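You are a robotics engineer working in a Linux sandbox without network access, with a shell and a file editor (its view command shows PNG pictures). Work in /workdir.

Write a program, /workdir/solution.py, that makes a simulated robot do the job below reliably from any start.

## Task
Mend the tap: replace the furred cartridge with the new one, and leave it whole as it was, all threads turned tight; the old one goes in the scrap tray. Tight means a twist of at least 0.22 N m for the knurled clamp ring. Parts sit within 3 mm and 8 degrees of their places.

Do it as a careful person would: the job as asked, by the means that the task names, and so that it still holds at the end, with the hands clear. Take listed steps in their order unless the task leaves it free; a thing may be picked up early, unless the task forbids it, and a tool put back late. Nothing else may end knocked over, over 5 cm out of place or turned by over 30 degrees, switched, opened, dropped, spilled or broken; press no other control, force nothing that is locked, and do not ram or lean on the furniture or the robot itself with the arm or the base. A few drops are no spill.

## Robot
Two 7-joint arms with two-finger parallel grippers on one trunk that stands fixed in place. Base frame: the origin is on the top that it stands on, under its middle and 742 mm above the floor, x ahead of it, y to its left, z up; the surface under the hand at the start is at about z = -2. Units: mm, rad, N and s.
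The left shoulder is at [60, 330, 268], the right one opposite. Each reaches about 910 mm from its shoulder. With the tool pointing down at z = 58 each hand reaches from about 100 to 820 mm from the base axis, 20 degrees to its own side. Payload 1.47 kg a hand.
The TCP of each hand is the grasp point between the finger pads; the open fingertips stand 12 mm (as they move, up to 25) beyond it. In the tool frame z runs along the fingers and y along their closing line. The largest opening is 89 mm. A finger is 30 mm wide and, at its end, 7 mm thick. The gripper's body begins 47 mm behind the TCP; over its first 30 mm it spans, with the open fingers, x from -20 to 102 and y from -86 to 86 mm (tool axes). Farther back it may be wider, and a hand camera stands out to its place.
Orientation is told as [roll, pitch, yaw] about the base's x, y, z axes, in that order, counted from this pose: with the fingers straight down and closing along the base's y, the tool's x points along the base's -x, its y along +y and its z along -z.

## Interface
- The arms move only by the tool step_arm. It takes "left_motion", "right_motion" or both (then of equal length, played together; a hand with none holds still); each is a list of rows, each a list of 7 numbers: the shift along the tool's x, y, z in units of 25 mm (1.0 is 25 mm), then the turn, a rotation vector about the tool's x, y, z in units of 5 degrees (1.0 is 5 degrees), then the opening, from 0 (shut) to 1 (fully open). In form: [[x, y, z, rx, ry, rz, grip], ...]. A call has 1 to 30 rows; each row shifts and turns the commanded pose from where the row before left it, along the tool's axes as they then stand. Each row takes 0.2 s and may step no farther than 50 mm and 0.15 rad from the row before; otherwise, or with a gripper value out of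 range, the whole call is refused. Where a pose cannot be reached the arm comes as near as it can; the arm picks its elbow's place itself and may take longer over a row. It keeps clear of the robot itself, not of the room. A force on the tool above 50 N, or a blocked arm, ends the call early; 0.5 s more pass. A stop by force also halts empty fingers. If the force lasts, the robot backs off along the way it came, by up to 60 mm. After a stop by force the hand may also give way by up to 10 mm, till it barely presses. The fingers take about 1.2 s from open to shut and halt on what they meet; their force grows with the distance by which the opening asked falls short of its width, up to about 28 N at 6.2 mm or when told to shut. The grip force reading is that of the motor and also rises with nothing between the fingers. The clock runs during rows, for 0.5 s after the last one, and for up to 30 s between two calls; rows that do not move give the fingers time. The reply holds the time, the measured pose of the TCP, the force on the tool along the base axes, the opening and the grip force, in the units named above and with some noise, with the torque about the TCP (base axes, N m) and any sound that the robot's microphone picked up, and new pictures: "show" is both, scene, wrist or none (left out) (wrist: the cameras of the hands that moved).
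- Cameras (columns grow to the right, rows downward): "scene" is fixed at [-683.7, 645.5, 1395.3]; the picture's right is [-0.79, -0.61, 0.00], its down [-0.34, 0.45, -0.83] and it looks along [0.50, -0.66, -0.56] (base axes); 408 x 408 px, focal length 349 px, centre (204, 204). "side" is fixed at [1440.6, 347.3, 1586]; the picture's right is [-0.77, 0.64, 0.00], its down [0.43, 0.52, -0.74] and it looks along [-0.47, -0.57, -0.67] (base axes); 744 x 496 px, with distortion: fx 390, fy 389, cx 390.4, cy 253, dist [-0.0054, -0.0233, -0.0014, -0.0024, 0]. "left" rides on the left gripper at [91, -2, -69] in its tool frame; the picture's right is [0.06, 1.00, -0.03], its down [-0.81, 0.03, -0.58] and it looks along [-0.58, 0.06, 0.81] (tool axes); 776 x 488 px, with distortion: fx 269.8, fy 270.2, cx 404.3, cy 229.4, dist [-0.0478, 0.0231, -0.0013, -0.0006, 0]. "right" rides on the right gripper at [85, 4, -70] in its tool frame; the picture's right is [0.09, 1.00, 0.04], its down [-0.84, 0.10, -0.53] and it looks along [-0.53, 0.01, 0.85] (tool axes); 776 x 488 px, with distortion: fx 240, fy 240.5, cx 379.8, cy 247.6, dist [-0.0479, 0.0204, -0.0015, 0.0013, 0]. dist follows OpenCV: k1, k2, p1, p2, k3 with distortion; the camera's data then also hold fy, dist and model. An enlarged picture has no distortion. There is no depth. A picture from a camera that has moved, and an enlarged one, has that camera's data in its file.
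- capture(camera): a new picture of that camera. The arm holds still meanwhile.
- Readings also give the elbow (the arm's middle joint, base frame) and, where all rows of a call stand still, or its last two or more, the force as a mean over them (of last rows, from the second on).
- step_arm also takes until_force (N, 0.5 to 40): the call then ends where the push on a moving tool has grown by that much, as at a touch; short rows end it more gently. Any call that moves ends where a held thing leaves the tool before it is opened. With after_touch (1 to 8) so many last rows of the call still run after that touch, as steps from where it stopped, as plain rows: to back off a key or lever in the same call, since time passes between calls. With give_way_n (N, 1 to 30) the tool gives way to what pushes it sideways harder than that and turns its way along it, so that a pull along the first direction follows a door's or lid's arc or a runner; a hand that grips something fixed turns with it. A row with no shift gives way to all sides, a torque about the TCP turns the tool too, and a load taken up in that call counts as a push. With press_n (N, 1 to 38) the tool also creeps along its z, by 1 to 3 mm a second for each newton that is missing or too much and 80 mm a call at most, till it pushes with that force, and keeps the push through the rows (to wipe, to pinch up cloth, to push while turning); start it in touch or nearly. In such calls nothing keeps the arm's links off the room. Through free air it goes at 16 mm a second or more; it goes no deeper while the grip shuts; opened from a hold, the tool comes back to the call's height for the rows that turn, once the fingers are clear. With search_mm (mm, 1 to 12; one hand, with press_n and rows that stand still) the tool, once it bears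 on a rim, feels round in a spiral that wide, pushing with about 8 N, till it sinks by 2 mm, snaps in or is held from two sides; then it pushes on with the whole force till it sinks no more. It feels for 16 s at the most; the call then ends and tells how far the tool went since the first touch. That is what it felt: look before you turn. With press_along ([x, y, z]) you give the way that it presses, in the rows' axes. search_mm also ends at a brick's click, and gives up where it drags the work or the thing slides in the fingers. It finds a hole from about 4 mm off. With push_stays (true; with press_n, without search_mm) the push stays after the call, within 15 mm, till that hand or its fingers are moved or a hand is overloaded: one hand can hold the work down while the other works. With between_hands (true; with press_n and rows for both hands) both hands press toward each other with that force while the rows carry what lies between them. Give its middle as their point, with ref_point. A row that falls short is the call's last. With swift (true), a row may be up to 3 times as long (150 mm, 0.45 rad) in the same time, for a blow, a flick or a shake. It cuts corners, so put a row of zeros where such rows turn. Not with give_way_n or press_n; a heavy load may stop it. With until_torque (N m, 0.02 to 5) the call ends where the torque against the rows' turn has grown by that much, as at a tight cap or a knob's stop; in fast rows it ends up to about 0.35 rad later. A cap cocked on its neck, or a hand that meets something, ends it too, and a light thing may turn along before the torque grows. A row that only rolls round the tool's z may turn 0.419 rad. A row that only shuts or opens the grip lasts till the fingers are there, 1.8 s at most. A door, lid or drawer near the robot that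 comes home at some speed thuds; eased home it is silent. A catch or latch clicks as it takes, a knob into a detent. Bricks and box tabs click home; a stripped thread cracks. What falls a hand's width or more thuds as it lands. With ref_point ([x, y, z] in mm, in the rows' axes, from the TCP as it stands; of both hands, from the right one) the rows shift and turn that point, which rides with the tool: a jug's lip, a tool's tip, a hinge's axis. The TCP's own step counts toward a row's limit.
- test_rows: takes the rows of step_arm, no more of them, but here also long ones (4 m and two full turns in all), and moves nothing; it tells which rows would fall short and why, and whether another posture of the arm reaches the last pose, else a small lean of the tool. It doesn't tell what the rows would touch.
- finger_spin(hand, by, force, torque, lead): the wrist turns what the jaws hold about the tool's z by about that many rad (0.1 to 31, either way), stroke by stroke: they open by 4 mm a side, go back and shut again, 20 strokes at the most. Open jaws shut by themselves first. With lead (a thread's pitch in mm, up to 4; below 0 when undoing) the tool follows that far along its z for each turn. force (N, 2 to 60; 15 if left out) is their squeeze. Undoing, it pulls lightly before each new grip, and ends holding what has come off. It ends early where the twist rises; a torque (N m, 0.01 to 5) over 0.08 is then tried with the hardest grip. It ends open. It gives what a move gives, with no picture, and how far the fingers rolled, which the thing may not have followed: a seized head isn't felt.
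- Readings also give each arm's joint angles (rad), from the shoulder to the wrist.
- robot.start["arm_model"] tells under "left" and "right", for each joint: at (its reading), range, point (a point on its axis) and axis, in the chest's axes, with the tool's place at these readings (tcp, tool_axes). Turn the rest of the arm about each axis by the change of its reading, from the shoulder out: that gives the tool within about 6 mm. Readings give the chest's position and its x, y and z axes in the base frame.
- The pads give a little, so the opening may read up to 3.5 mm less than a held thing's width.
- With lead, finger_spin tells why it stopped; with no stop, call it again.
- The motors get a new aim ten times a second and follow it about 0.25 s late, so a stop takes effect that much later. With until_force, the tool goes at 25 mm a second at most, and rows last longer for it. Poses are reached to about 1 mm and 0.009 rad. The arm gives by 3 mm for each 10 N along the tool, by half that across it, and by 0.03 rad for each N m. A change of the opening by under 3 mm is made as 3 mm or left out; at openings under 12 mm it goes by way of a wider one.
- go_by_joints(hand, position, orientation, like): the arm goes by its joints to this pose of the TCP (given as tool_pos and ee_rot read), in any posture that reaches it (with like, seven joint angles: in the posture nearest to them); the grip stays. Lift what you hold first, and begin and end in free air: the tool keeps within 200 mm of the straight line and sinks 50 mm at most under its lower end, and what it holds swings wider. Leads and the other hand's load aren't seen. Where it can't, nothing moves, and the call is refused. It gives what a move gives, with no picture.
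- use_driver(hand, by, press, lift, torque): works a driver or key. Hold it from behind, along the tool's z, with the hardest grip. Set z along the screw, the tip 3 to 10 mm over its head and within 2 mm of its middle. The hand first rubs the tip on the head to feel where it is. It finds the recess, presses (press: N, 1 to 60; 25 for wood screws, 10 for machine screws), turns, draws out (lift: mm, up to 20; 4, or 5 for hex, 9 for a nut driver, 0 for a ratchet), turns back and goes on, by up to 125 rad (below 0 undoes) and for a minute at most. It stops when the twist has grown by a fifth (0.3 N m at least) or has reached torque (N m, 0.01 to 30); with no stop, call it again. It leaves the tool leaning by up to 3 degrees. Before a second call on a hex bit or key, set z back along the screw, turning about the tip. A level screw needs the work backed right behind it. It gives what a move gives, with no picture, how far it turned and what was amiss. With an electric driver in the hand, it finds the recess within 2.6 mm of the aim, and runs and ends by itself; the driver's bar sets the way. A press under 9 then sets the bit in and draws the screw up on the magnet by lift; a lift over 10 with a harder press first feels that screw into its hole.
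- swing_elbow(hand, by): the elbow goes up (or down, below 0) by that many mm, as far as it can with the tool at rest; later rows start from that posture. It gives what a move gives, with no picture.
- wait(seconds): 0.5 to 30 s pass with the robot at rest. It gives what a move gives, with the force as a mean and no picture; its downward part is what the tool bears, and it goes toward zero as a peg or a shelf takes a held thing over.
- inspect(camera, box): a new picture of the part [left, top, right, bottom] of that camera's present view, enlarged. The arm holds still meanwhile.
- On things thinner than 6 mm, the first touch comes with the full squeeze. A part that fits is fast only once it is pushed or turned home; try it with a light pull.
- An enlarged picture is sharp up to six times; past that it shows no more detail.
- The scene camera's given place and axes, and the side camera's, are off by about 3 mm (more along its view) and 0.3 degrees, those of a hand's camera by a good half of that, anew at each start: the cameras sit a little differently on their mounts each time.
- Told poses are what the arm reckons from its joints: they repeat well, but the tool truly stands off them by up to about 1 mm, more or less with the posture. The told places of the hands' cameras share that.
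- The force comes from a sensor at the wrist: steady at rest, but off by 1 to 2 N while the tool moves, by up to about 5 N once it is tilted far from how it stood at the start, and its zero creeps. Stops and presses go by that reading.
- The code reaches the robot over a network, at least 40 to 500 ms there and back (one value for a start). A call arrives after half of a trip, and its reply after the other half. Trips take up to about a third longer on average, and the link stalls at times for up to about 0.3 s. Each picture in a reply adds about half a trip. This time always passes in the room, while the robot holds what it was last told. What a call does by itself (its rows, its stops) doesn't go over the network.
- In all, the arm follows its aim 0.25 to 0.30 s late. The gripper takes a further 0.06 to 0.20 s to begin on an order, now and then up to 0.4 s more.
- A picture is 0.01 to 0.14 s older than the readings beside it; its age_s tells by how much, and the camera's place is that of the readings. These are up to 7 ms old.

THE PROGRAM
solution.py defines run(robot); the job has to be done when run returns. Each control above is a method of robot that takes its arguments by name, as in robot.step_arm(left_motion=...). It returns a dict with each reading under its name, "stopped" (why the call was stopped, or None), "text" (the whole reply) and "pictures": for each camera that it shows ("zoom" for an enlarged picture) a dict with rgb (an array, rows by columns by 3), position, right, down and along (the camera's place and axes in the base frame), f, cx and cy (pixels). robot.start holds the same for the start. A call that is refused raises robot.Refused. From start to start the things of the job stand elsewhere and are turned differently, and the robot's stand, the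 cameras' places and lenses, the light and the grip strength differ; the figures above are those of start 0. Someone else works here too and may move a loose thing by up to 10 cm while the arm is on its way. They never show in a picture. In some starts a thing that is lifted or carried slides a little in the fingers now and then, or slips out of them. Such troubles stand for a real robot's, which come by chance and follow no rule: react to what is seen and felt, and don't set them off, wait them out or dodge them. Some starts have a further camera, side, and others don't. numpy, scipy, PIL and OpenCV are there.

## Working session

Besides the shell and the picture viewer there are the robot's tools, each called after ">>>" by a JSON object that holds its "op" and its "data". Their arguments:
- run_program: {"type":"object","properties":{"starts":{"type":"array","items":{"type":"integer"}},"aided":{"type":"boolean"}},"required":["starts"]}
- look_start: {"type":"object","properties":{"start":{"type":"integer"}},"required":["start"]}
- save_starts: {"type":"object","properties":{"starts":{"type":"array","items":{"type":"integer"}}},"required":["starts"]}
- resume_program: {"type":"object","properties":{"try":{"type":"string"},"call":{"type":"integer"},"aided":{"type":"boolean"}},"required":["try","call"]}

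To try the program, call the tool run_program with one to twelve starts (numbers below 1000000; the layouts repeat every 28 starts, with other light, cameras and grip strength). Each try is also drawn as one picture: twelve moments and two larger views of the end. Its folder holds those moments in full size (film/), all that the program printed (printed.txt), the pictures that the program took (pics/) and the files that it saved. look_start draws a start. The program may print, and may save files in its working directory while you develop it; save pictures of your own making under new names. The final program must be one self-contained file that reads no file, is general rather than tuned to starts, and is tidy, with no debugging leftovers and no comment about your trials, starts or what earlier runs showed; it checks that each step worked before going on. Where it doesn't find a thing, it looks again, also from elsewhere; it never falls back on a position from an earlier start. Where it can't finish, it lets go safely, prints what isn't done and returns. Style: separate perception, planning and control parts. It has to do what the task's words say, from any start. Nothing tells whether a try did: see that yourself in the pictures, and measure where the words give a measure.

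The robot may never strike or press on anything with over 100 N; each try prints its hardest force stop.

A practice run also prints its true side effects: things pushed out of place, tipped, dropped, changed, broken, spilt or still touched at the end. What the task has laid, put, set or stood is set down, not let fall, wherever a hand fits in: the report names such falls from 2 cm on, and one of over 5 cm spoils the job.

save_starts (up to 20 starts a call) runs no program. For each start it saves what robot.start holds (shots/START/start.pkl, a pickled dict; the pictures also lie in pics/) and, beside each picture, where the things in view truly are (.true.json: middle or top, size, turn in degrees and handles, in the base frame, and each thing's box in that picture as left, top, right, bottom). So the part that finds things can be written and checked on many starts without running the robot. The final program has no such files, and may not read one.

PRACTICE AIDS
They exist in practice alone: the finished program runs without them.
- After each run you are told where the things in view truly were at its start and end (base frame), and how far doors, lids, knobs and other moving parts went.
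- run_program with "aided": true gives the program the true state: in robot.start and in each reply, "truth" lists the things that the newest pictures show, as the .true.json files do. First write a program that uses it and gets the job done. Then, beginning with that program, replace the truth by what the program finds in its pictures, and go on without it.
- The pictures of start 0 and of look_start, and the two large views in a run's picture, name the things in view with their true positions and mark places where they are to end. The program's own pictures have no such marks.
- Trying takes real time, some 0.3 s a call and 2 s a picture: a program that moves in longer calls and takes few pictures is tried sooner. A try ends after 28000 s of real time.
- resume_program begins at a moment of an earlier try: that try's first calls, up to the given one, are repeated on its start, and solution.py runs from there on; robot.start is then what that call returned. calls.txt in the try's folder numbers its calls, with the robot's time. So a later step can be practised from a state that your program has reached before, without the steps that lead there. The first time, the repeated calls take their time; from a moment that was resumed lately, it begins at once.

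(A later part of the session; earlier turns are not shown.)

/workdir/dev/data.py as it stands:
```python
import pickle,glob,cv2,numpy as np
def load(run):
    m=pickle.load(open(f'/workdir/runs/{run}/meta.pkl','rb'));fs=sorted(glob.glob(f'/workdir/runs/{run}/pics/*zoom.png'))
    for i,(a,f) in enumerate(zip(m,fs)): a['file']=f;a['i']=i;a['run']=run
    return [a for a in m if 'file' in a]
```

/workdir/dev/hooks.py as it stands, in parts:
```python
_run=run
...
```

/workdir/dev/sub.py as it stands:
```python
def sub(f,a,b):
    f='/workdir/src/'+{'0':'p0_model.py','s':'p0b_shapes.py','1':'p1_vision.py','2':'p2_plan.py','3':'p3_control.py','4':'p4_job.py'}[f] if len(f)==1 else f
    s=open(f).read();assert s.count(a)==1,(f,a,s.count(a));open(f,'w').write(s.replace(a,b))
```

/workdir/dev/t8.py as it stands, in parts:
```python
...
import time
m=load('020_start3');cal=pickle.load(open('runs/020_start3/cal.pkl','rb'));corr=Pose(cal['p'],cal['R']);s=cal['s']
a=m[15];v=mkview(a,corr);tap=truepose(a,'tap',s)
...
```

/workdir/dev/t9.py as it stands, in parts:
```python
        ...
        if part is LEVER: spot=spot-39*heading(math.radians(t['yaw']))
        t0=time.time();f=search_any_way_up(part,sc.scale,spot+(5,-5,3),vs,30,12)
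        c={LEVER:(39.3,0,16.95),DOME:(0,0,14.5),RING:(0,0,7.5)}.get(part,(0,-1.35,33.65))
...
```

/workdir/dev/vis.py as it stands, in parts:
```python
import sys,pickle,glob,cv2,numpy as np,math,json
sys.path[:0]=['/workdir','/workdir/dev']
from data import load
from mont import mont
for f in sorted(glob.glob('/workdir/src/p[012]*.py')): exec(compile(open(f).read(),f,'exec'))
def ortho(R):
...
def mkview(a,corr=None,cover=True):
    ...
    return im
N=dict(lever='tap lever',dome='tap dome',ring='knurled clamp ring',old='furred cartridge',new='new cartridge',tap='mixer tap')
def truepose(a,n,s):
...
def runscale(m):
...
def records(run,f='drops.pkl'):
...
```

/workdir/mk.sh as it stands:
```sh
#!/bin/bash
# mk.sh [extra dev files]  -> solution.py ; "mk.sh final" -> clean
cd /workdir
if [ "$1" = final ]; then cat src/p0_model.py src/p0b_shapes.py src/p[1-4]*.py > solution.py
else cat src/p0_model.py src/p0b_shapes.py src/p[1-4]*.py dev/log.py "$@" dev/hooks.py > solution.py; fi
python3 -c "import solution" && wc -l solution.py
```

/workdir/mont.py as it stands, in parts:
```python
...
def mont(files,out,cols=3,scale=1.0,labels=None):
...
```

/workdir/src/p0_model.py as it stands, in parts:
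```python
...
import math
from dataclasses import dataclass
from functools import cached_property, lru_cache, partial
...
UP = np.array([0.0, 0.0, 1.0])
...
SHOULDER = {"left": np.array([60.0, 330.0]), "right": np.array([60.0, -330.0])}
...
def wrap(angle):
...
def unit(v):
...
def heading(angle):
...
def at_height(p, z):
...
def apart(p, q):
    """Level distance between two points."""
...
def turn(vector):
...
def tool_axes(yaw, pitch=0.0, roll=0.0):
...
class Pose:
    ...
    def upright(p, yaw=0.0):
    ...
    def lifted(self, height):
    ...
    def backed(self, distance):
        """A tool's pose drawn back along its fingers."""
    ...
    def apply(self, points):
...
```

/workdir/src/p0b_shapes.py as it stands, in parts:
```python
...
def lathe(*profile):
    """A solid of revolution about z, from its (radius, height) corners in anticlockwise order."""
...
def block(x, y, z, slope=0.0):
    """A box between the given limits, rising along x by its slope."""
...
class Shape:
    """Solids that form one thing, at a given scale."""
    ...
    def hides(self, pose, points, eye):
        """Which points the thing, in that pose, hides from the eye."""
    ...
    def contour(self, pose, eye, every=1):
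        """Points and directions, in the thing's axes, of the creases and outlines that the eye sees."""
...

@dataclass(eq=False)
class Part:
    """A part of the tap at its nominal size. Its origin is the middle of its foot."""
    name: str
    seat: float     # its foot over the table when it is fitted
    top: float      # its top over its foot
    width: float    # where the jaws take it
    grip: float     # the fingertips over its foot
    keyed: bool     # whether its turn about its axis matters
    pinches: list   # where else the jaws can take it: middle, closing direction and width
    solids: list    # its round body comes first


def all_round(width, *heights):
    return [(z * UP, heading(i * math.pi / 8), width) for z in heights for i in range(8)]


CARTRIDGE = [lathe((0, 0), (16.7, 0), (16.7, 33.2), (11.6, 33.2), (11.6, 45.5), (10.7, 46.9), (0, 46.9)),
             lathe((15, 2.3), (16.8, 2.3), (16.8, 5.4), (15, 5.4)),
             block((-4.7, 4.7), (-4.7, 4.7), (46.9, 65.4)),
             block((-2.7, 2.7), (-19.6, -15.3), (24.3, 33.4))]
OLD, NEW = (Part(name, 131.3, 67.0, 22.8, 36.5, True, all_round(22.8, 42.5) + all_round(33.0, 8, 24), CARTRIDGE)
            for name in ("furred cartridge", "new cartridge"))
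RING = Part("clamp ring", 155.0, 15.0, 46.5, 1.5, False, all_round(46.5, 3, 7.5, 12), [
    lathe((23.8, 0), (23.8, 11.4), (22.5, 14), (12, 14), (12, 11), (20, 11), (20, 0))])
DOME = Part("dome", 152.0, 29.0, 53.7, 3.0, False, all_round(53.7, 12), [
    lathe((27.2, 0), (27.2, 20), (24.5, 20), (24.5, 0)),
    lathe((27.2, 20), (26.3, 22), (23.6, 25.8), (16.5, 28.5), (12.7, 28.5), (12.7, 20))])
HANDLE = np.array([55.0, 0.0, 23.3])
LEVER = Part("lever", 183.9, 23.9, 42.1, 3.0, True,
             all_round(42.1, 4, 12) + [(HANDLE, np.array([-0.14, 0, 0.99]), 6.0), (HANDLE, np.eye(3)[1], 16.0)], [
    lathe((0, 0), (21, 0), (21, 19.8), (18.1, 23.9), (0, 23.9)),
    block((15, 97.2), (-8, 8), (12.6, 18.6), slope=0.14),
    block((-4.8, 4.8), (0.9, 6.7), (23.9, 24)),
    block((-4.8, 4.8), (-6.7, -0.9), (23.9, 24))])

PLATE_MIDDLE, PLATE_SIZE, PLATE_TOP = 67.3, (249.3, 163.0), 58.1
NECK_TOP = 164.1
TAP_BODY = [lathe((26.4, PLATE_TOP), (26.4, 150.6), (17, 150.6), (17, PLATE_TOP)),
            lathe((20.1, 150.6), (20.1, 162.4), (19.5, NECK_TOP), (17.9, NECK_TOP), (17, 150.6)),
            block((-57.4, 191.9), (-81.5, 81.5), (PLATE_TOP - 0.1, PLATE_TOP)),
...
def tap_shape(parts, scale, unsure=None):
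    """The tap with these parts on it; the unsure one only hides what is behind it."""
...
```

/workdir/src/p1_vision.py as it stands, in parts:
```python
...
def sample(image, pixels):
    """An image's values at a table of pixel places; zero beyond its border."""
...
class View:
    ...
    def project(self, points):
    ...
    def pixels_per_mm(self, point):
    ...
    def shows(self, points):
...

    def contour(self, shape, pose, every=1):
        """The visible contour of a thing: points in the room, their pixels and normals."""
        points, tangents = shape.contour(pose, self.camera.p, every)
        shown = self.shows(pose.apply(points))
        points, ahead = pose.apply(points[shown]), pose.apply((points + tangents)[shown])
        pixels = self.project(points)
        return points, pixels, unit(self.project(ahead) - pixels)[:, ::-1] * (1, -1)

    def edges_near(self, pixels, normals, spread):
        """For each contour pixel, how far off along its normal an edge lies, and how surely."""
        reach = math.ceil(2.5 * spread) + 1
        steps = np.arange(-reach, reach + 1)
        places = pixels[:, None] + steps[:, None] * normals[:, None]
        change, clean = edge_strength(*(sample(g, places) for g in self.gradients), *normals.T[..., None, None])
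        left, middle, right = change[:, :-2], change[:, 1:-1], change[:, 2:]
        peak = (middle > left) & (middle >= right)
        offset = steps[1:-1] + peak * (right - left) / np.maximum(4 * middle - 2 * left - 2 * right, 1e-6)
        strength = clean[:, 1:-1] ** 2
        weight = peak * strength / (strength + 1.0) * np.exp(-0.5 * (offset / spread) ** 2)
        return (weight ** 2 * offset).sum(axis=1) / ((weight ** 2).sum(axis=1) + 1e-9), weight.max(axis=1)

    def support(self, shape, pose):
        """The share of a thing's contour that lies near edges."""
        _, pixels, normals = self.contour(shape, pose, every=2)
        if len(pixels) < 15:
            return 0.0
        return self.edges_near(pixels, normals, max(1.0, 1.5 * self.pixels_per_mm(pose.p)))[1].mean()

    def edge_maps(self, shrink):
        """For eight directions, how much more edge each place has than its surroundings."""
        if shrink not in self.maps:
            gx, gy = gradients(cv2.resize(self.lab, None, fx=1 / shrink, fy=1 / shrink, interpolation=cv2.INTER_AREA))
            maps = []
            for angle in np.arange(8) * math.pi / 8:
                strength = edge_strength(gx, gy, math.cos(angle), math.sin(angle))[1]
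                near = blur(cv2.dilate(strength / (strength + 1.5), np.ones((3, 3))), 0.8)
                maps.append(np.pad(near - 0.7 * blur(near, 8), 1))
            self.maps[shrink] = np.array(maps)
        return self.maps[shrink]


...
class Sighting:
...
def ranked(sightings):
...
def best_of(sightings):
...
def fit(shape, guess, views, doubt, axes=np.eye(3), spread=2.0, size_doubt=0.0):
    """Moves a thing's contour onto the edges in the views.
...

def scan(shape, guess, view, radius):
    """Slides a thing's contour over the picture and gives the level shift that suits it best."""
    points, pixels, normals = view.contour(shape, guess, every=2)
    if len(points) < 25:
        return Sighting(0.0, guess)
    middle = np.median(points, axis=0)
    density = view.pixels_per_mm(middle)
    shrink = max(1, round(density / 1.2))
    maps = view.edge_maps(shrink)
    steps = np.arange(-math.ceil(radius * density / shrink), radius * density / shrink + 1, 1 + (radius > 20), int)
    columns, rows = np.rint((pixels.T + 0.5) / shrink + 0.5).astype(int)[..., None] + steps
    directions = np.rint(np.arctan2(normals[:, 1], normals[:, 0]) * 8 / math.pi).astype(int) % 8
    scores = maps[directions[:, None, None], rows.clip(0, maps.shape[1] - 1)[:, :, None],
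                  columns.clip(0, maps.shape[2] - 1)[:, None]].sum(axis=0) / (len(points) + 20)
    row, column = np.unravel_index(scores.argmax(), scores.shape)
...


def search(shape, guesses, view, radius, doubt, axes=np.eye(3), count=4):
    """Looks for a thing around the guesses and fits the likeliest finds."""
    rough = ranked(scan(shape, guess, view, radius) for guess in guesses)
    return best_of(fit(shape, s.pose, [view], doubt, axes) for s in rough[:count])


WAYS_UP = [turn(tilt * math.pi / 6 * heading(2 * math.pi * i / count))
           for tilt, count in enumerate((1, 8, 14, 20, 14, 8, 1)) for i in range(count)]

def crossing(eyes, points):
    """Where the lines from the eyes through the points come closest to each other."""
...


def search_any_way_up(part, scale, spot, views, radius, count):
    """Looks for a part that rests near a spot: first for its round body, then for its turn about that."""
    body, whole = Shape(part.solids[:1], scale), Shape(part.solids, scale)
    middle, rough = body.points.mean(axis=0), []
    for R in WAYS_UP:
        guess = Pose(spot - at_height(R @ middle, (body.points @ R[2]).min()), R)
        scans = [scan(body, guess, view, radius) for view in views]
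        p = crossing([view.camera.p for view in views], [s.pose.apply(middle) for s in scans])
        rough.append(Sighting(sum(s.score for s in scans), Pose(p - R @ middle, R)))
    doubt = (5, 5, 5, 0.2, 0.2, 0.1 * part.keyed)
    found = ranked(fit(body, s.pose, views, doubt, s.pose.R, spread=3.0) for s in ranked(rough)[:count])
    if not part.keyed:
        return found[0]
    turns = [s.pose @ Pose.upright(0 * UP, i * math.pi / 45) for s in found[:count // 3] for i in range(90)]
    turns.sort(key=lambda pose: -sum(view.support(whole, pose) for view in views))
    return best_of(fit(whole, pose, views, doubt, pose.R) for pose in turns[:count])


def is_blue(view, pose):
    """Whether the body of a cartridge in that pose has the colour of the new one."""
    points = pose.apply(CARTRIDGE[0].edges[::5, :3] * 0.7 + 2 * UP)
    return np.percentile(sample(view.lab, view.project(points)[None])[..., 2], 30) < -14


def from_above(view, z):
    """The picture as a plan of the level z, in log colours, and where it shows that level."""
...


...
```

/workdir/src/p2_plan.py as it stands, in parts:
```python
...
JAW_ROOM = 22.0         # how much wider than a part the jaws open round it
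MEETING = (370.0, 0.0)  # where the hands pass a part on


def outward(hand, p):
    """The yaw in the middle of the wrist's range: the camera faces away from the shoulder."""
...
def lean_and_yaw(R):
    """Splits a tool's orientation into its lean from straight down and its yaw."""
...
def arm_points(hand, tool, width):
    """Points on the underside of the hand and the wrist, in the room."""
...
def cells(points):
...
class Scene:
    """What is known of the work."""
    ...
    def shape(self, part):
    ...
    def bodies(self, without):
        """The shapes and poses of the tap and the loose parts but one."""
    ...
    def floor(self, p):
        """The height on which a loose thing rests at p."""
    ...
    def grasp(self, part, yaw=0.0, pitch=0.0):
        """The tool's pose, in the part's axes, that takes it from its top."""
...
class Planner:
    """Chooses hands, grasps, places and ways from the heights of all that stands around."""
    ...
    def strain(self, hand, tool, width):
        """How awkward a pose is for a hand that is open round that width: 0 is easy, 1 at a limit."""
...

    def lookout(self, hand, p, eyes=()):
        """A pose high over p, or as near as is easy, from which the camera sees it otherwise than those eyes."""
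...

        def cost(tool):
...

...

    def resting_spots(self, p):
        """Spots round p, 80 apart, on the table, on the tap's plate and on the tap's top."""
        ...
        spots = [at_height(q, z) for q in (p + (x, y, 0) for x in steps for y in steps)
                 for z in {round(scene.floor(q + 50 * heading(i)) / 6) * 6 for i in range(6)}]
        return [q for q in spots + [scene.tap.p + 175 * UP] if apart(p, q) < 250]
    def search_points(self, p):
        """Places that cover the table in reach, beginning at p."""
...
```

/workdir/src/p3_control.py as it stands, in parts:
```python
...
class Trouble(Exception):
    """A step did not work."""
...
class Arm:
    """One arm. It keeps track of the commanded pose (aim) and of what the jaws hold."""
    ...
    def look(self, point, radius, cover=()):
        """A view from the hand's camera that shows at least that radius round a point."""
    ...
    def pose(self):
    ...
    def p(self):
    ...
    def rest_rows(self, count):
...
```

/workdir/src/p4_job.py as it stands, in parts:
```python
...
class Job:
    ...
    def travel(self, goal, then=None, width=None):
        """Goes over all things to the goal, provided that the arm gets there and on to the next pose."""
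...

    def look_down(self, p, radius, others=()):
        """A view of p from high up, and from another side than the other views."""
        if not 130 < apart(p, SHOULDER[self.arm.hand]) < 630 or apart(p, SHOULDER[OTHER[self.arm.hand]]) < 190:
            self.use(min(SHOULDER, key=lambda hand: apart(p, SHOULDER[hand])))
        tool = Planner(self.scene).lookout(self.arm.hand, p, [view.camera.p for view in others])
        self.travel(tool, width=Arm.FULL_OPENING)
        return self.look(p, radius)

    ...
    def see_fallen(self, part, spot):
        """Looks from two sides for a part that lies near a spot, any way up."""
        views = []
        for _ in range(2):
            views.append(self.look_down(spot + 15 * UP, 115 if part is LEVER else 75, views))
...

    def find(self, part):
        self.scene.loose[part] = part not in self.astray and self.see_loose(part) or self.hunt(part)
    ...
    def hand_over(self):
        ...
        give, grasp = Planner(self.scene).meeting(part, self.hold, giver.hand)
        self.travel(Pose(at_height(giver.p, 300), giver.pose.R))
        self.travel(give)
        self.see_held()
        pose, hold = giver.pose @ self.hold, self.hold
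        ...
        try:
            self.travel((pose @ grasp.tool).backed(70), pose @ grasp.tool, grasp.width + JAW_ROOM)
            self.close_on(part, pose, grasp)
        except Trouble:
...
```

View /workdir/m.png

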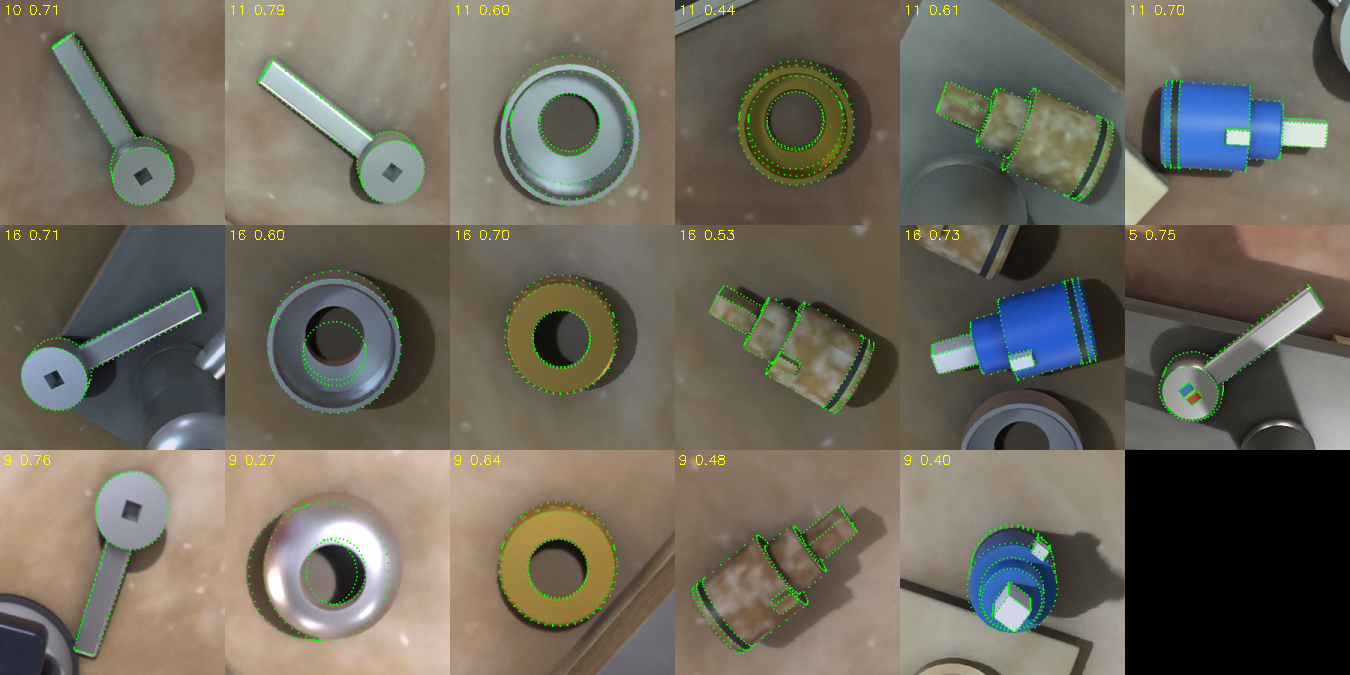

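```bash
cd /workdir && cat >> dev/sub.py <<'E'
def cut(f,a,b,new):
    f='/workdir/src/'+{'0':'p0_model.py','s':'p0b_shapes.py','1':'p1_vision.py','2':'p2_plan.py','3':'p3_control.py','4':'p4_job.py'}[f]
    s=open(f).read();i=s.index(a);j=s.index(b,i) if b else len(s);open(f,'w').write(s[:i]+new+s[j:])
E
cat > /tmp/e.py <<'E'
import sys;sys.path.insert(0,'/workdir/dev')
from sub import *
cut('1','    def contour(self, shape, pose, every=1):','    def edges_near','''    def contour(self, shape, pose, every=1, entire=False):
        """The visible contour of a thing, or its entire one: points in the room, their pixels and normals."""
        points, tangents = shape.contour(pose, self.camera.p, every)
        shown = slice(None) if entire else self.shows(pose.apply(points))
        points, ahead = pose.apply(points[shown]), pose.apply((points + tangents)[shown])
        pixels = self.project(points)
        return points, pixels, unit(self.project(ahead) - pixels)[:, ::-1] * (1, -1)

''')
sub('1','''        _, pixels, normals = self.contour(shape, pose, every=2)
        if len(pixels) < 15:
            return 0.0
''','''        _, pixels, normals = self.contour(shape, pose, every=2, entire=True)
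''')
cut('1','def scan(shape, guess, view, radius):','def search(','''def scan(shape, guess, views, radius):
    """Slides a thing's contour over the pictures and gives the level shift that suits it best."""
    span = np.linspace(-radius, radius, 41)
    shifts, total = np.stack(np.meshgrid(span, span, 0.0), -1)[:, :, 0], np.zeros((41, 41))
    for view in views:
        points, pixels, normals = view.contour(shape, guess, every=2, entire=radius > 20)
        if len(points) < 25:
            return Sighting(0.0, guess)
        middle = np.median(points, axis=0)
        density = view.pixels_per_mm(middle)
        shrink, stride = max(1, round(density / 1.2)), 1 + (radius > 20)
        maps = view.edge_maps(shrink)
        reach = math.ceil(1.2 * radius * density / shrink / stride)
        columns, rows = np.rint((pixels.T + 0.5) / shrink + 0.5).astype(int)[..., None] + stride * np.r_[-reach:reach + 1]
        directions = np.rint(np.arctan2(normals[:, 1], normals[:, 0]) * 8 / math.pi).astype(int) % 8
        scores = maps[directions[:, None, None], rows.clip(0, maps.shape[1] - 1)[:, :, None],
                      columns.clip(0, maps.shape[2] - 1)[:, None]].sum(axis=0) / (len(points) + 20)
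        total += sample(scores, reach + (view.project(middle + shifts) - view.project(middle)) / shrink / stride)
    return Sighting(total.max(), Pose(guess.p + shifts.reshape(-1, 3)[total.argmax()], guess.R))


''')
sub('1','scan(shape, guess, view, radius) for guess in guesses','scan(shape, guess, [view], radius) for guess in guesses')
cut('1','def crossing(','def is_blue(','''def search_any_way_up(part, scale, spot, views, radius, count):
    """Looks for a part that rests near a spot: first for its round body, then for its turn about that."""
    body, whole = Shape(part.solids[:1] if part.keyed else part.solids, scale), Shape(part.solids, scale)

    def fitted(shape, guess):
        """A find counts for less if much of it is hidden, or if it floats or sinks."""
        found = fit(shape, guess, views, (5, 5, 1, 0.2, 0.2, 0.2))
        shown = np.mean([view.shows(view.contour(shape, found.pose, 3, True)[0]).mean() for view in views])
        gap = abs(found.pose.apply(body.points)[:, 2].min() - spot[2])
        return Sighting(found.score * min(shown / 0.8, 1) * np.interp(gap, (3, 12), (1, 0.75)), found.pose)

    guesses = [Pose(spot - at_height(R @ body.points.mean(axis=0), (body.points @ R[2]).min()), R) for R in WAYS_UP]
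    rough = [scan(body, guess, views, radius) for guess in guesses]
    found = ranked(fitted(body, s.pose) for s in [rough[0], rough[-1], *ranked(rough[1:-1])[:count]])
    if not part.keyed:
        return found[0]
    turns = [max((s.pose @ Pose.upright(0 * UP, i * math.pi / 45) for i in range(90)),
                 key=lambda pose: sum(view.support(whole, pose) for view in views)) for s in found[:1 + count // 2]]
    return best_of(fitted(whole, pose) for pose in turns)


''')
E
python3 /tmp/e.py; sed -i 's/spot+(5,-5,3),vs,30,12/spot+(5,-5,1),vs,30,8/' dev/t9.py; python3 dev/t9.py 021
cat > dev/t10.py <<'E'
from vis import *
import time,os
C={LEVER:(39.3,0,16.95),DOME:(0,0,14.5),RING:(0,0,7.5)}
def go(name,sc,part,v,centre,t):
    t0=time.time();h=ranked(search_any_way_up(part,sc.scale,q,[v],45,2) for q in Planner(sc,part).resting_spots(centre))
    ok=[np.linalg.norm(x.pose.apply(np.array(C.get(part,(0,0,33)))*sc.scale)-t['centre'])<20 for x in h]
    i=ok.index(True) if any(ok) else None
    print(name,part.name,t['tilt'],'rank',i,'%.2f'%h[i].score if i is not None else '', 'false',[('%.2f'%x.score,x.pose.p.round().astype(int).tolist()) for x,o in zip(h,ok) if not o][:3],'%.0fs'%(time.time()-t0),flush=True)
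for run in sorted(r for r in os.listdir('runs') if r[:3] in sys.argv[1:]):
    for d,sc,part,view in records(run): go(run[9:],sc,part,view(d['pic']),d['centre'],d['truth'])
m=load('020_start3');cal=pickle.load(open('runs/020_start3/cal.pkl','rb'));a=m[15];v=mkview(a,Pose(cal['p'],cal['R']))
sc=Scene(cal['top'],truepose(a,'tap',cal['s']),cal['s'],Pose.upright((253,400,0),-1.57),np.array([255,243,0.]),[OLD,RING,DOME],{NEW:Pose.upright((254,242,6))},[])
v.cover+=sc.bodies(LEVER);go('3',sc,LEVER,v,np.array([354,-87,0.]),a['truth']['tap lever'])
E
OMP_NUM_THREADS=1 python3 dev/t10.py 021
```

```text
021_start10 lever 0.71 [-0.1 -0.2 -0.6] tilt 175/175 2.0s 
021_start11 lever 0.78 [-0.4 -0.7 -0.1] tilt 175/175 1.8s 
021_start11 dome 0.66 [-0.3 -0.1  0.4] tilt 180/180 1.5s 
021_start11 clamp ring 0.43 [-0.6 -0.2 -1.7] tilt 179/180 1.3s 
021_start11 furred cartridge 0.58 [ 1.6  0.9 -1.7] tilt 90/90 2.5s [False, False]
021_start11 new cartridge 0.68 [ 0.4 -2.1 -4.2] tilt 90/90 2.4s [True, True]
021_start16 lever 0.58 [ 0.2 -0.6  1.1] tilt 175/175 1.7s 
021_start16 dome 0.67 [ 0.8 -0.9  0.1] tilt 180/180 1.6s 
021_start16 clamp ring 0.71 [ 0.9 -1.   1.4] tilt 1/0 1.2s 
021_start16 furred cartridge 0.52 [ 2.4 -1.3 -3.7] tilt 92/90 2.3s [False, False]
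021_start16 new cartridge 0.73 [ 1.8  0.2 -0. ] tilt 91/90 2.4s [True, True]
021_start5 lever 0.75 [ 0.3 -0.2  0.5] tilt 0/0 1.9s 
021_start9 lever 0.76 [-0.9 -0.2 -0.9] tilt 175/175 2.0s 
021_start9 dome 0.72 [-1.9  0.7 -0.1] tilt 0/0 1.6s 
021_start9 clamp ring 0.65 [-1.3  0.6  1.3] tilt 1/0 1.3s 
021_start9 furred cartridge 0.48 [ 0.6  0.  -0.3] tilt 90/90 2.6s [False, False]
021_start9 new cartridge 0.37 [ -1.3   0.  -24.6] tilt 180/0 2.7s [True, True]
10 lever 175 rank 0 0.75 false [('0.67', [275, -265, 87]), ('0.65', [272, -161, 29]), ('0.65', [134, -289, 28])] 14s
11 lever 175 rank 0 0.87 false [('0.67', [512, -263, 16]), ('0.64', [427, -248, 84]), ('0.62', [353, -285, 76])] 13s
11 dome 180 rank 0 0.73 false [('0.63', [243, 35, 23]), ('0.56', [557, -162, 30]), ('0.52', [540, -124, 23])] 12s
11 clamp ring 180 rank 2 0.70 false [('0.83', [511, -493, 20]), ('0.76', [478, -331, 79]), ('0.70', [250, -419, 82])] 11s
11 furred cartridge 90 rank 0 0.64 false [('0.60', [401, -480, 43]), ('0.56', [380, -313, 44]), ('0.53', [373, -306, 201])] 22s
11 new cartridge 90 rank None  false [('0.77', [230, 7, 40]), ('0.63', [226, 9, 43]), ('0.58', [227, 7, 45])] 18s
16 lever 175 rank 0 0.94 false [('0.67', [213, -76, 12]), ('0.61', [270, -24, 15]), ('0.56', [205, -192, 83])] 15s
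16 dome 180 rank 0 0.82 false [('0.67', [102, 223, 18]), ('0.66', [312, 302, 21]), ('0.61', [214, -109, 18])] 13s
16 clamp ring 0 rank 0 0.81 false [('0.68', [12, 290, 18]), ('0.67', [237, 258, 21]), ('0.66', [264, 278, 21])] 10s
16 furred cartridge 90 rank 1 0.62 false [('0.68', [258, 294, 40]), ('0.57', [337, 52, 41]), ('0.49', [329, 48, 28])] 19s
16 new cartridge 90 rank 0 0.72 false [('0.64', [394, -2, 11]), ('0.48', [313, 68, 10]), ('0.47', [365, -75, 102])] 26s
5 lever 0 rank 0 0.73 false [('0.67', [181, 427, 79]), ('0.66', [220, 58, 29]), ('0.66', [103, 244, 81])] 18s
9 lever 175 rank 0 0.73 false [('0.68', [296, -114, 76]), ('0.67', [385, -88, 76]), ('0.62', [400, -94, 16])] 18s
9 dome 0 rank 4 0.62 false [('0.71', [260, 89, 30]), ('0.68', [200, 251, 19]), ('0.67', [205, 250, 25])] 16s
9 clamp ring 0 rank 0 0.84 false [('0.75', [396, -64, 16]), ('0.71', [554, 37, 19]), ('0.71', [253, 67, 19])] 15s
9 furred cartridge 90 rank 0 0.57 false [('0.40', [454, -433, 42]), ('0.36', [323, -297, 9]), ('0.34', [358, -251, 3])] 21s
9 new cartridge 0 rank None  false [('0.72', [226, 75, 41]), ('0.59', [226, 75, 42]), ('0.57', [227, 25, 41])] 26s
3 lever 72 rank 1 0.63 false [('0.67', [285, -4, 75]), ('0.62', [144, 17, 12]), ('0.61', [263, -211, 12])] 18s
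```

```bash
cd /workdir && cat > dev/t11.py <<'E'
from vis import *
import time,os
ims=[]
for run in sorted(r for r in os.listdir('runs') if r[:3] in sys.argv[1:]):
    for d,sc,part,view in records(run):
        vs=[view(d['pic']+1),view(d['pic']+2)];t=d['truth'];spot=d['spot']
        if part is LEVER: spot=spot-39*heading(math.radians(t['yaw']))
        if part is NEW and run[-2:] in('t9','11'): ims+=[view(d['pic']+i).meta['file'] for i in((0,2) if run[-1]=='9' else (0,))]
        print(run[9:],part.name,t['tilt'],{p.name[:6]:'%.2f'%search_any_way_up(p,sc.scale,spot,vs,30,8).score for p in(OLD,RING,DOME,LEVER)},flush=True)
mont(ims,'m.png',3,0.6)
E
OMP_NUM_THREADS=1 python3 dev/t11.py 021
```

```text
10 lever 175 {'furred': '0.20', 'clamp ': '0.32', 'dome': '0.23', 'lever': '0.71'}
11 lever 175 {'furred': '0.27', 'clamp ': '0.36', 'dome': '0.23', 'lever': '0.78'}
11 dome 180 {'furred': '0.22', 'clamp ': '0.40', 'dome': '0.66', 'lever': '0.26'}
11 clamp ring 180 {'furred': '0.28', 'clamp ': '0.45', 'dome': '0.28', 'lever': '0.32'}
11 furred cartridge 90 {'furred': '0.56', 'clamp ': '0.17', 'dome': '0.17', 'lever': '0.21'}
11 new cartridge 90 {'furred': '0.68', 'clamp ': '0.16', 'dome': '0.18', 'lever': '0.23'}
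16 lever 175 {'furred': '0.19', 'clamp ': '0.24', 'dome': '0.20', 'lever': '0.58'}
16 dome 180 {'furred': '0.28', 'clamp ': '0.38', 'dome': '0.67', 'lever': '0.22'}
16 clamp ring 0 {'furred': '0.27', 'clamp ': '0.69', 'dome': '0.21', 'lever': '0.26'}
16 furred cartridge 90 {'furred': '0.51', 'clamp ': '0.17', 'dome': '0.18', 'lever': '0.27'}
16 new cartridge 90 {'furred': '0.73', 'clamp ': '0.21', 'dome': '0.16', 'lever': '0.38'}
5 lever 0 {'furred': '0.48', 'clamp ': '0.27', 'dome': '0.22', 'lever': '0.75'}
9 lever 175 {'furred': '0.22', 'clamp ': '0.22', 'dome': '0.20', 'lever': '0.76'}
9 dome 0 {'furred': '0.33', 'clamp ': '0.31', 'dome': '0.73', 'lever': '0.20'}
9 clamp ring 0 {'furred': '0.26', 'clamp ': '0.66', 'dome': '0.21', 'lever': '0.26'}
9 furred cartridge 90 {'furred': '0.45', 'clamp ': '0.20', 'dome': '0.14', 'lever': '0.31'}
9 new cartridge 0 {'furred': '0.38', 'clamp ': '0.17', 'dome': '0.16', 'lever': '0.20'}
```

View /workdir/m.png

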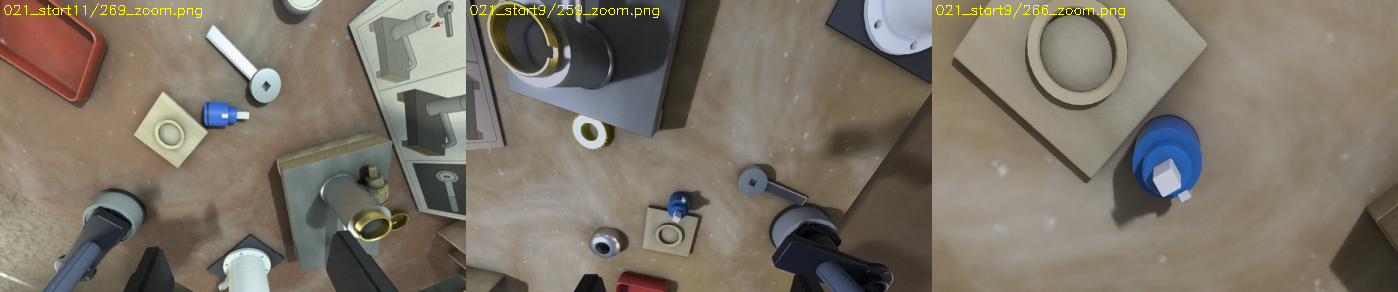

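```bash
cd /workdir && cat > dev/t7.py <<'E'
from vis import *
import time,os
out={}
def tint(v,part,p,s):
    e=Shape(part.solids[:1],s).points[::5];pts=p.apply(e*.8+.2*e.mean(0));pts=pts[v.shows(pts)]
    if len(pts)<.9*len(e): return
    c=sample(v.rgb,v.project(pts)[None])[0]+8.0
    out.setdefault(part.name,[]).append(np.median(np.log(c[:,1]/c[:,2])))
for run in sorted(os.listdir('runs')):
    if run[:3] not in('016','018','020'): continue
    m=load(run);s,z=runscale(m)
    for a in m:
        for n,part in(('old',OLD),('new',NEW),('ring',RING),('dome',DOME),('lever',LEVER)):
            p=truepose(a,n,s)
            if p is None or p.p[2]>100 or a['pos'] is None or apart(p.p,a['pos'])>60 or a['truth'][N[n]]['tilt']>5: continue
            tint(mkview(a),part,p,s)
for k,x in out.items(): print(k,len(x),np.percentile(x,[0,5,50,95,100]).round(2))
out={}
for run in sorted(r for r in os.listdir('runs') if r[:3]=='021'):
    for d,sc,part,view in records(run):
        if part is LEVER: continue
        vs=[view(d['pic']+1),view(d['pic']+2)];f=search_any_way_up(part,sc.scale,d['spot'],vs,30,3)
        for v in vs: tint(v,part,f.pose,sc.scale)
for k,x in out.items(): print(k,np.round(x,2))
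E
OMP_NUM_THREADS=1 python3 dev/t7.py
```

```text
lever 37 [-0.11 -0.1   0.01  0.12  0.13]
dome 64 [-0.1  -0.08 -0.04  0.13  0.14]
clamp ring 33 [0.46 0.47 0.59 0.87 0.88]
furred cartridge 11 [0.09 0.09 0.21 0.36 0.36]
new cartridge 21 [-0.56 -0.56 -0.42 -0.31 -0.27]
dome [-0.03 -0.03 -0.1  -0.11 -0.07 -0.06]
clamp ring [0.76 0.67 0.57 0.52 0.68 0.62]
furred cartridge [0.25 0.24 0.18 0.17 0.16 0.17]
new cartridge [-0.56 -0.57 -0.73 -0.69 -0.5  -0.55]
```

```bash
cd /workdir && cat > /tmp/e.py <<'E'
import sys;sys.path.insert(0,'/workdir/dev')
from sub import *
cut('s','@dataclass(eq=False)','PLATE_MIDDLE, PLATE_SIZE','''@dataclass(eq=False)
class Part:
    """A part of the tap at its nominal size. Its origin is the middle of its foot."""
    name: str
    seat: float     # its foot over the table when it is fitted
    top: float      # its top over its foot
    width: float    # where the jaws take it
    grip: float     # the fingertips over its foot
    keyed: bool     # whether its turn about its axis matters
    tint: tuple     # the range of its colour, as log(green / blue)
    pinches: list   # where else the jaws can take it: middle, closing direction and width
    solids: list    # its round body comes first


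def all_round(width, *heights):
    return [(z * UP, heading(i * math.pi / 8), width) for z in heights for i in range(8)]


OLD = Part("furred cartridge", seat=131.3, top=67.0, width=22.8, grip=36.5, keyed=True, tint=(-0.12, 0.6),
           pinches=all_round(22.8, 42.5) + all_round(33.0, 8, 24),
           solids=[lathe((0, 0), (16.7, 0), (16.7, 33.2), (11.6, 33.2), (11.6, 45.5), (10.7, 46.9), (0, 46.9)),
                   lathe((15, 2.3), (16.8, 2.3), (16.8, 5.4), (15, 5.4)),
                   block((-4.7, 4.7), (-4.7, 4.7), (46.9, 65.4)),
                   block((-2.7, 2.7), (-19.6, -15.3), (24.3, 33.4))])
NEW = replace(OLD, name="new cartridge", tint=(-3.0, -0.12))
RING = Part("clamp ring", seat=155.0, top=15.0, width=46.5, grip=1.5, keyed=False, tint=(0.33, 3.0),
            pinches=all_round(46.5, 3, 7.5, 12),
            solids=[lathe((23.8, 0), (23.8, 11.4), (22.5, 14), (12, 14), (12, 11), (20, 11), (20, 0))])
DOME = Part("dome", seat=152.0, top=29.0, width=53.7, grip=3.0, keyed=False, tint=(-0.3, 0.33),
            pinches=all_round(53.7, 12),
            solids=[lathe((27.2, 0), (27.2, 20), (24.5, 20), (24.5, 0)),
                    lathe((27.2, 20), (26.3, 22), (23.6, 25.8), (16.5, 28.5), (12.7, 28.5), (12.7, 20))])
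HANDLE = np.array([55.0, 0.0, 23.3])
LEVER = Part("lever", seat=183.9, top=23.9, width=42.1, grip=3.0, keyed=True, tint=DOME.tint,
             pinches=all_round(42.1, 4, 12) + [(HANDLE, unit(UP - (0.14, 0, 0)), 6.0), (HANDLE, np.eye(3)[1], 16.0)],
             solids=[lathe((0, 0), (21, 0), (21, 19.8), (18.1, 23.9), (0, 23.9)),
                     block((15, 97.2), (-8, 8), (12.6, 18.6), slope=0.14),
                     block((-4.8, 4.8), (0.9, 6.7), (23.9, 24)),
                     block((-4.8, 4.8), (-6.7, -0.9), (23.9, 24)),
                     block((-5.2, 5.2), (-5.2, 5.2), (-0.1, 0))])

''')
sub('0','from dataclasses import dataclass','from dataclasses import dataclass, replace')
cut('1','WAYS_UP = ','def from_above(','''def ways_up(part):
    """Orientations all round in which a part may come to rest; a tall one doesn't stand on its head."""
    counts = (1, 8, 14, 20, 14) if part.top > part.width else (1, 8, 14, 20, 14, 8, 1)
    return [turn(step * math.pi / 6 * heading(2 * math.pi * i / count))
            for step, count in enumerate(counts) for i in range(count)]


def search_any_way_up(part, scale, spot, views, radius, count):
    """Looks for a part that rests near a spot: first for its round body, then for its turn about that."""
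    body, whole = Shape(part.solids[:1] if part.keyed else part.solids, scale), Shape(part.solids, scale)
    middle = body.points.mean(axis=0)

    def fitted(shape, guess):
        """A find counts for less if much of it is hidden, if it floats or sinks, or if its colour is wrong."""
        found = fit(shape, guess, views, (5, 5, 1, 0.2, 0.2, 0.2))
        shown = np.mean([view.shows(view.contour(shape, found.pose, 3, True)[0]).mean() for view in views])
        gap = abs(found.pose.apply(body.points)[:, 2].min() - spot[2])
        tint = np.mean([view.tint(found.pose.apply(0.8 * body.points[::5] + 0.2 * middle)) for view in views])
        trust = min(shown / 0.8, 1) * np.interp(gap, (3, 12), (1, 0.75)) * (part.tint[0] < tint < part.tint[1])
        return Sighting(found.score * trust, found.pose)

    guesses = [Pose(spot - at_height(R @ middle, (body.points @ R[2]).min()), R) for R in ways_up(part)]
    rough = [scan(body, guess, views, radius) for guess in guesses]
    found = ranked(fitted(body, s.pose) for s in [rough[0], rough[-1], *ranked(rough[1:-1])[:count]])
    if not part.keyed or found[0].score < 0.25:
        return found[0]
    turns = [max((s.pose @ Pose.upright(0 * UP, i * math.pi / 45) for i in range(90)),
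                 key=lambda pose: sum(view.support(whole, pose) for view in views)) for s in found[:1 + count // 2]]
    return best_of(fitted(whole, pose) for pose in turns)


''')
sub('1','''    def edge_maps(self, shrink):''','''    def tint(self, points):
        colours = sample(self.rgb, self.project(points)[None])[0] + 8.0
        return np.median(np.log(colours[:, 1] / colours[:, 2]))

    def edge_maps(self, shrink):''')
cut('2','    def lookout(','    def resting_spots','''    def lookout(self, hand, p, beside=None):
        """A pose high over p, or as near as is easy, from which the camera sees it; or one beside such a pose."""
        scene, yaw = self.scene, outward(hand, p)
        radius = np.clip(apart(p, SHOULDER[hand]), 210, 600)
        spot = at_height(SHOULDER[hand], scene.table + 310) - radius * heading(yaw)
        tools = [beside @ Pose.upright(120 * heading(0.3 * i)) if beside else Pose(spot, tool_axes(yaw + 0.4 * i))
                 for i in range(-6, 7)]
        tap, around = tap_shape(scene.fitted, scene.scale), [p + 20 * heading(i) for i in range(6)]
        return min(tools, key=lambda tool: (self.strain(hand, tool, 60)
                                            + tap.hides(scene.tap, around, tool.apply(CAMERA)).mean()))

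    def route(self, hand, start, goal, load):
        """Poses round the shoulder to the goal that keep the hand and its load (tool axes) over all things.

        The tool leans only at the two ends.
        """
        ends = []
        for pose in (start, goal):
            lean, yaw = lean_and_yaw(pose.R)
            side = outward(hand, pose.p)
            ends.append(np.array([pose.p[2], side, apart(pose.p, SHOULDER[hand]), wrap(yaw - side), *lean]))
        level = (min if len(load) else max)(start.p[2], goal.p[2])
        leave, arrive = ([level, *end[1:4], 0, 0, 0] for end in ends)
        count = 2 + int(max(apart(start.p, goal.p) / 35, abs(ends[1][3] - ends[0][3]) / 0.25))
        states = np.concatenate([np.linspace(ends[0], leave, int(np.linalg.norm(ends[0][4:]) / 0.15), endpoint=False),
                                 np.linspace(leave, arrive, count),
                                 np.linspace(arrive, ends[1], int(np.linalg.norm(ends[1][4:]) / 0.15) + 1)[1:]])
        margin, width = (20, 50) if len(load) else (60, 89)
        poses, heights = [], []
        for z, side, radius, wrist, *lean in states:
            pose = Pose(at_height(SHOULDER[hand], 0) - radius * heading(side), turn(lean) @ tool_axes(side + wrist))
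            points = np.concatenate([arm_points(hand, pose, width), pose.apply(load)])
            over = np.clip(self.heights[1][cells(points)] - self.scene.table + margin, 2 * margin, self.UNKNOWN_HEIGHT + 15)
            poses.append(pose)
            heights.append(max(z, (self.scene.table + over - points[:, 2]).max()))
        return [pose.lifted(z) for pose, z in zip(poses, ndimage.maximum_filter1d(heights, 3))] + [goal]

''')
sub('2','''MEETING = (370.0, 0.0)  # where the hands pass a part on
''','''MEETING = (370.0, 0.0)  # where the hands pass a part on
CAMERA = (88, 0, -70)   # roughly where a hand's camera sits, in the tool's axes
''')
sub('4','''    def look_down(self, p, radius, others=()):
        """A view of p from high up, and from another side than the other views."""''','''    def look_down(self, p, radius, beside=None):
        """A view of p from high up."""''')
sub('4','''        tool = Planner(self.scene).lookout(self.arm.hand, p, [view.camera.p for view in others])
        self.travel(tool, width=Arm.FULL_OPENING)
''','''        self.travel(Planner(self.scene).lookout(self.arm.hand, p, beside), width=Arm.FULL_OPENING)
''')
cut('4','        views = []\n        for _ in range(2):','    def find(','''        look = partial(self.look_down, spot + 15 * UP, 115 if part is LEVER else 75)
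        views = [look(), look(self.arm.pose)]
        for view in views:
            view.cover += self.scene.bodies(part)
        found = search_any_way_up(part, self.scene.scale, spot, views, 30, 8)
        return found.pose if found.score > 0.4 else None

    def hunt(self, part):
        """Searches the table for a part, outward from where it was last."""
        scene, planner, checked = self.scene, Planner(self.scene, part), []
        for centre in planner.search_points(scene.loose[part].p):
            view = self.look_down(at_height(centre, scene.table), 220)
            view.cover += scene.bodies(part)
            hints = [(search_any_way_up(part, scene.scale, spot, [view], 45, 2), spot[2])
                     for spot in planner.resting_spots(centre)]
            for hint, level in sorted(hints, key=lambda hint: -hint[0].score)[:6]:
                spot = at_height(hint.pose.apply(part.top / 3 * UP), level)
                if hint.score > 0.45 and all(np.linalg.norm(spot - other) > 20 for other in checked):
                    checked.append(spot)
                    if pose := self.see_fallen(part, spot):
                        return pose
        raise Trouble(f"the {part.name} was not found")

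''')
sub('4','''        self.travel(Pose(at_height(giver.p, 300), giver.pose.R))
        self.travel(give)
''','''        self.travel(give)
''')
sub('4','''            self.travel((pose @ grasp.tool).backed(70), pose @ grasp.tool, grasp.width + JAW_ROOM)
''','''            self.travel((pose @ grasp.tool).backed(170), pose @ grasp.tool, grasp.width + JAW_ROOM)
            self.arm.go((pose @ grasp.tool).backed(50), mm=20.0)
''')
sub('2','{round(scene.floor(q + 50 * heading(i)) / 6) * 6 for i in range(6)}','{scene.floor(q + 50 * heading(i)) for i in range(6)}')
E
python3 /tmp/e.py; OMP_NUM_THREADS=1 python3 dev/t10.py 021 | cut -c1-90
cat > dev/drops.py <<'E'

def dev_run(robot,rate=0.35):
    """Development only: lets parts fall on the way, to practise picking them up."""
    rng=np.random.default_rng(int(abs(robot.start['left_tool_pos'][0]*10+robot.start['pictures']['left']['f']*1000))+SEED)
    send=Arm.send;done=set()
    def sloppy(self,rows,**o):
        job=JOB[0]
        if job and job.held and self.held_width and len(rows)>9 and not o and robot.tag.split()[0] in('park','enter','scrap') and job.held not in done and rng.random()<rate:
            done.add(job.held);k=int(rng.integers(0,len(rows)-7));w=self.held_width;self.held_width=None
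            send(self,rows[:k]+[r[:6]+[0.9] for r in rows[k:k+6]]);print('LET FALL',job.held.name)
            self.held_width=w;self.opening=0.0;self.aim=self.pose
            return send(self,self.rest_rows(3))
        return send(self,rows,**o)
    Arm.send=sloppy
    _run(robot)
SEED=1
E
./mk.sh dev/drops.py; python3 - <<'E'
import sys;sys.path.insert(0,'dev')
from vis import *
m=load('021_start5');mont([a['file'] for a in m if a['tag']=='wide'][1:],'m.png',2,0.7)
E
```

```text
10 lever 175 rank 0 0.77 false [('0.68', [273, -128, 29]), ('0.64', [294, -136, 19]), ('0.
11 lever 175 rank 0 0.88 false [('0.76', [380, -184, 85]), ('0.70', [246, 28, 23]), ('0.70
11 dome 180 rank 0 0.73 false [('0.64', [236, 35, 26]), ('0.63', [242, 34, 22]), ('0.61', 
11 clamp ring 180 rank 0 0.70 false [('0.00', [130, -717, -7]), ('0.00', [102, -621, -7]),
11 furred cartridge 90 rank 0 0.64 false [('0.53', [373, -306, 201]), ('0.48', [403, -486,
11 new cartridge 90 rank 0 0.67 false [('0.00', [142, -144, -8]), ('0.00', [143, -142, -8]
16 lever 175 rank 0 0.79 false [('0.62', [192, -78, 23]), ('0.61', [270, -24, 16]), ('0.58
16 dome 180 rank 0 0.82 false [('0.66', [312, 303, 22]), ('0.66', [101, 222, 19]), ('0.61'
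16 clamp ring 0 rank 0 0.80 false [('0.00', [-58, 9, -5]), ('0.00', [-38, 75, -5]), ('0.00
16 furred cartridge 90 rank 0 0.62 false [('0.52', [320, 51, 0]), ('0.48', [330, 48, 29]),
16 new cartridge 90 rank 0 0.72 false [('0.26', [152, -279, 9]), ('0.25', [369, -60, 63]),
5 lever 0 rank 1 0.74 false [('0.75', [278, 19, 17]), ('0.67', [179, 428, 77]), ('0.67', [
9 lever 175 rank 0 0.72 false [('0.66', [392, -62, 79]), ('0.66', [382, -62, 79]), ('0.63'
9 dome 0 rank 4 0.62 false [('0.71', [261, 90, 31]), ('0.69', [204, 254, 24]), ('0.67', [2
9 clamp ring 0 rank 0 0.83 false [('0.41', [392, -13, 69]), ('0.38', [398, -21, 71]), ('0.
9 furred cartridge 90 rank 0 0.57 false [('0.36', [324, -297, 11]), ('0.33', [358, -252, 4
9 new cartridge 0 rank 0 0.68 false [('0.33', [-27, 66, 30]), ('0.15', [139, -269, -5]), (
3 lever 72 rank 7 0.63 false [('0.71', [565, 25, 14]), ('0.70', [161, -78, 70]), ('0.69', 
1772 solution.py
```

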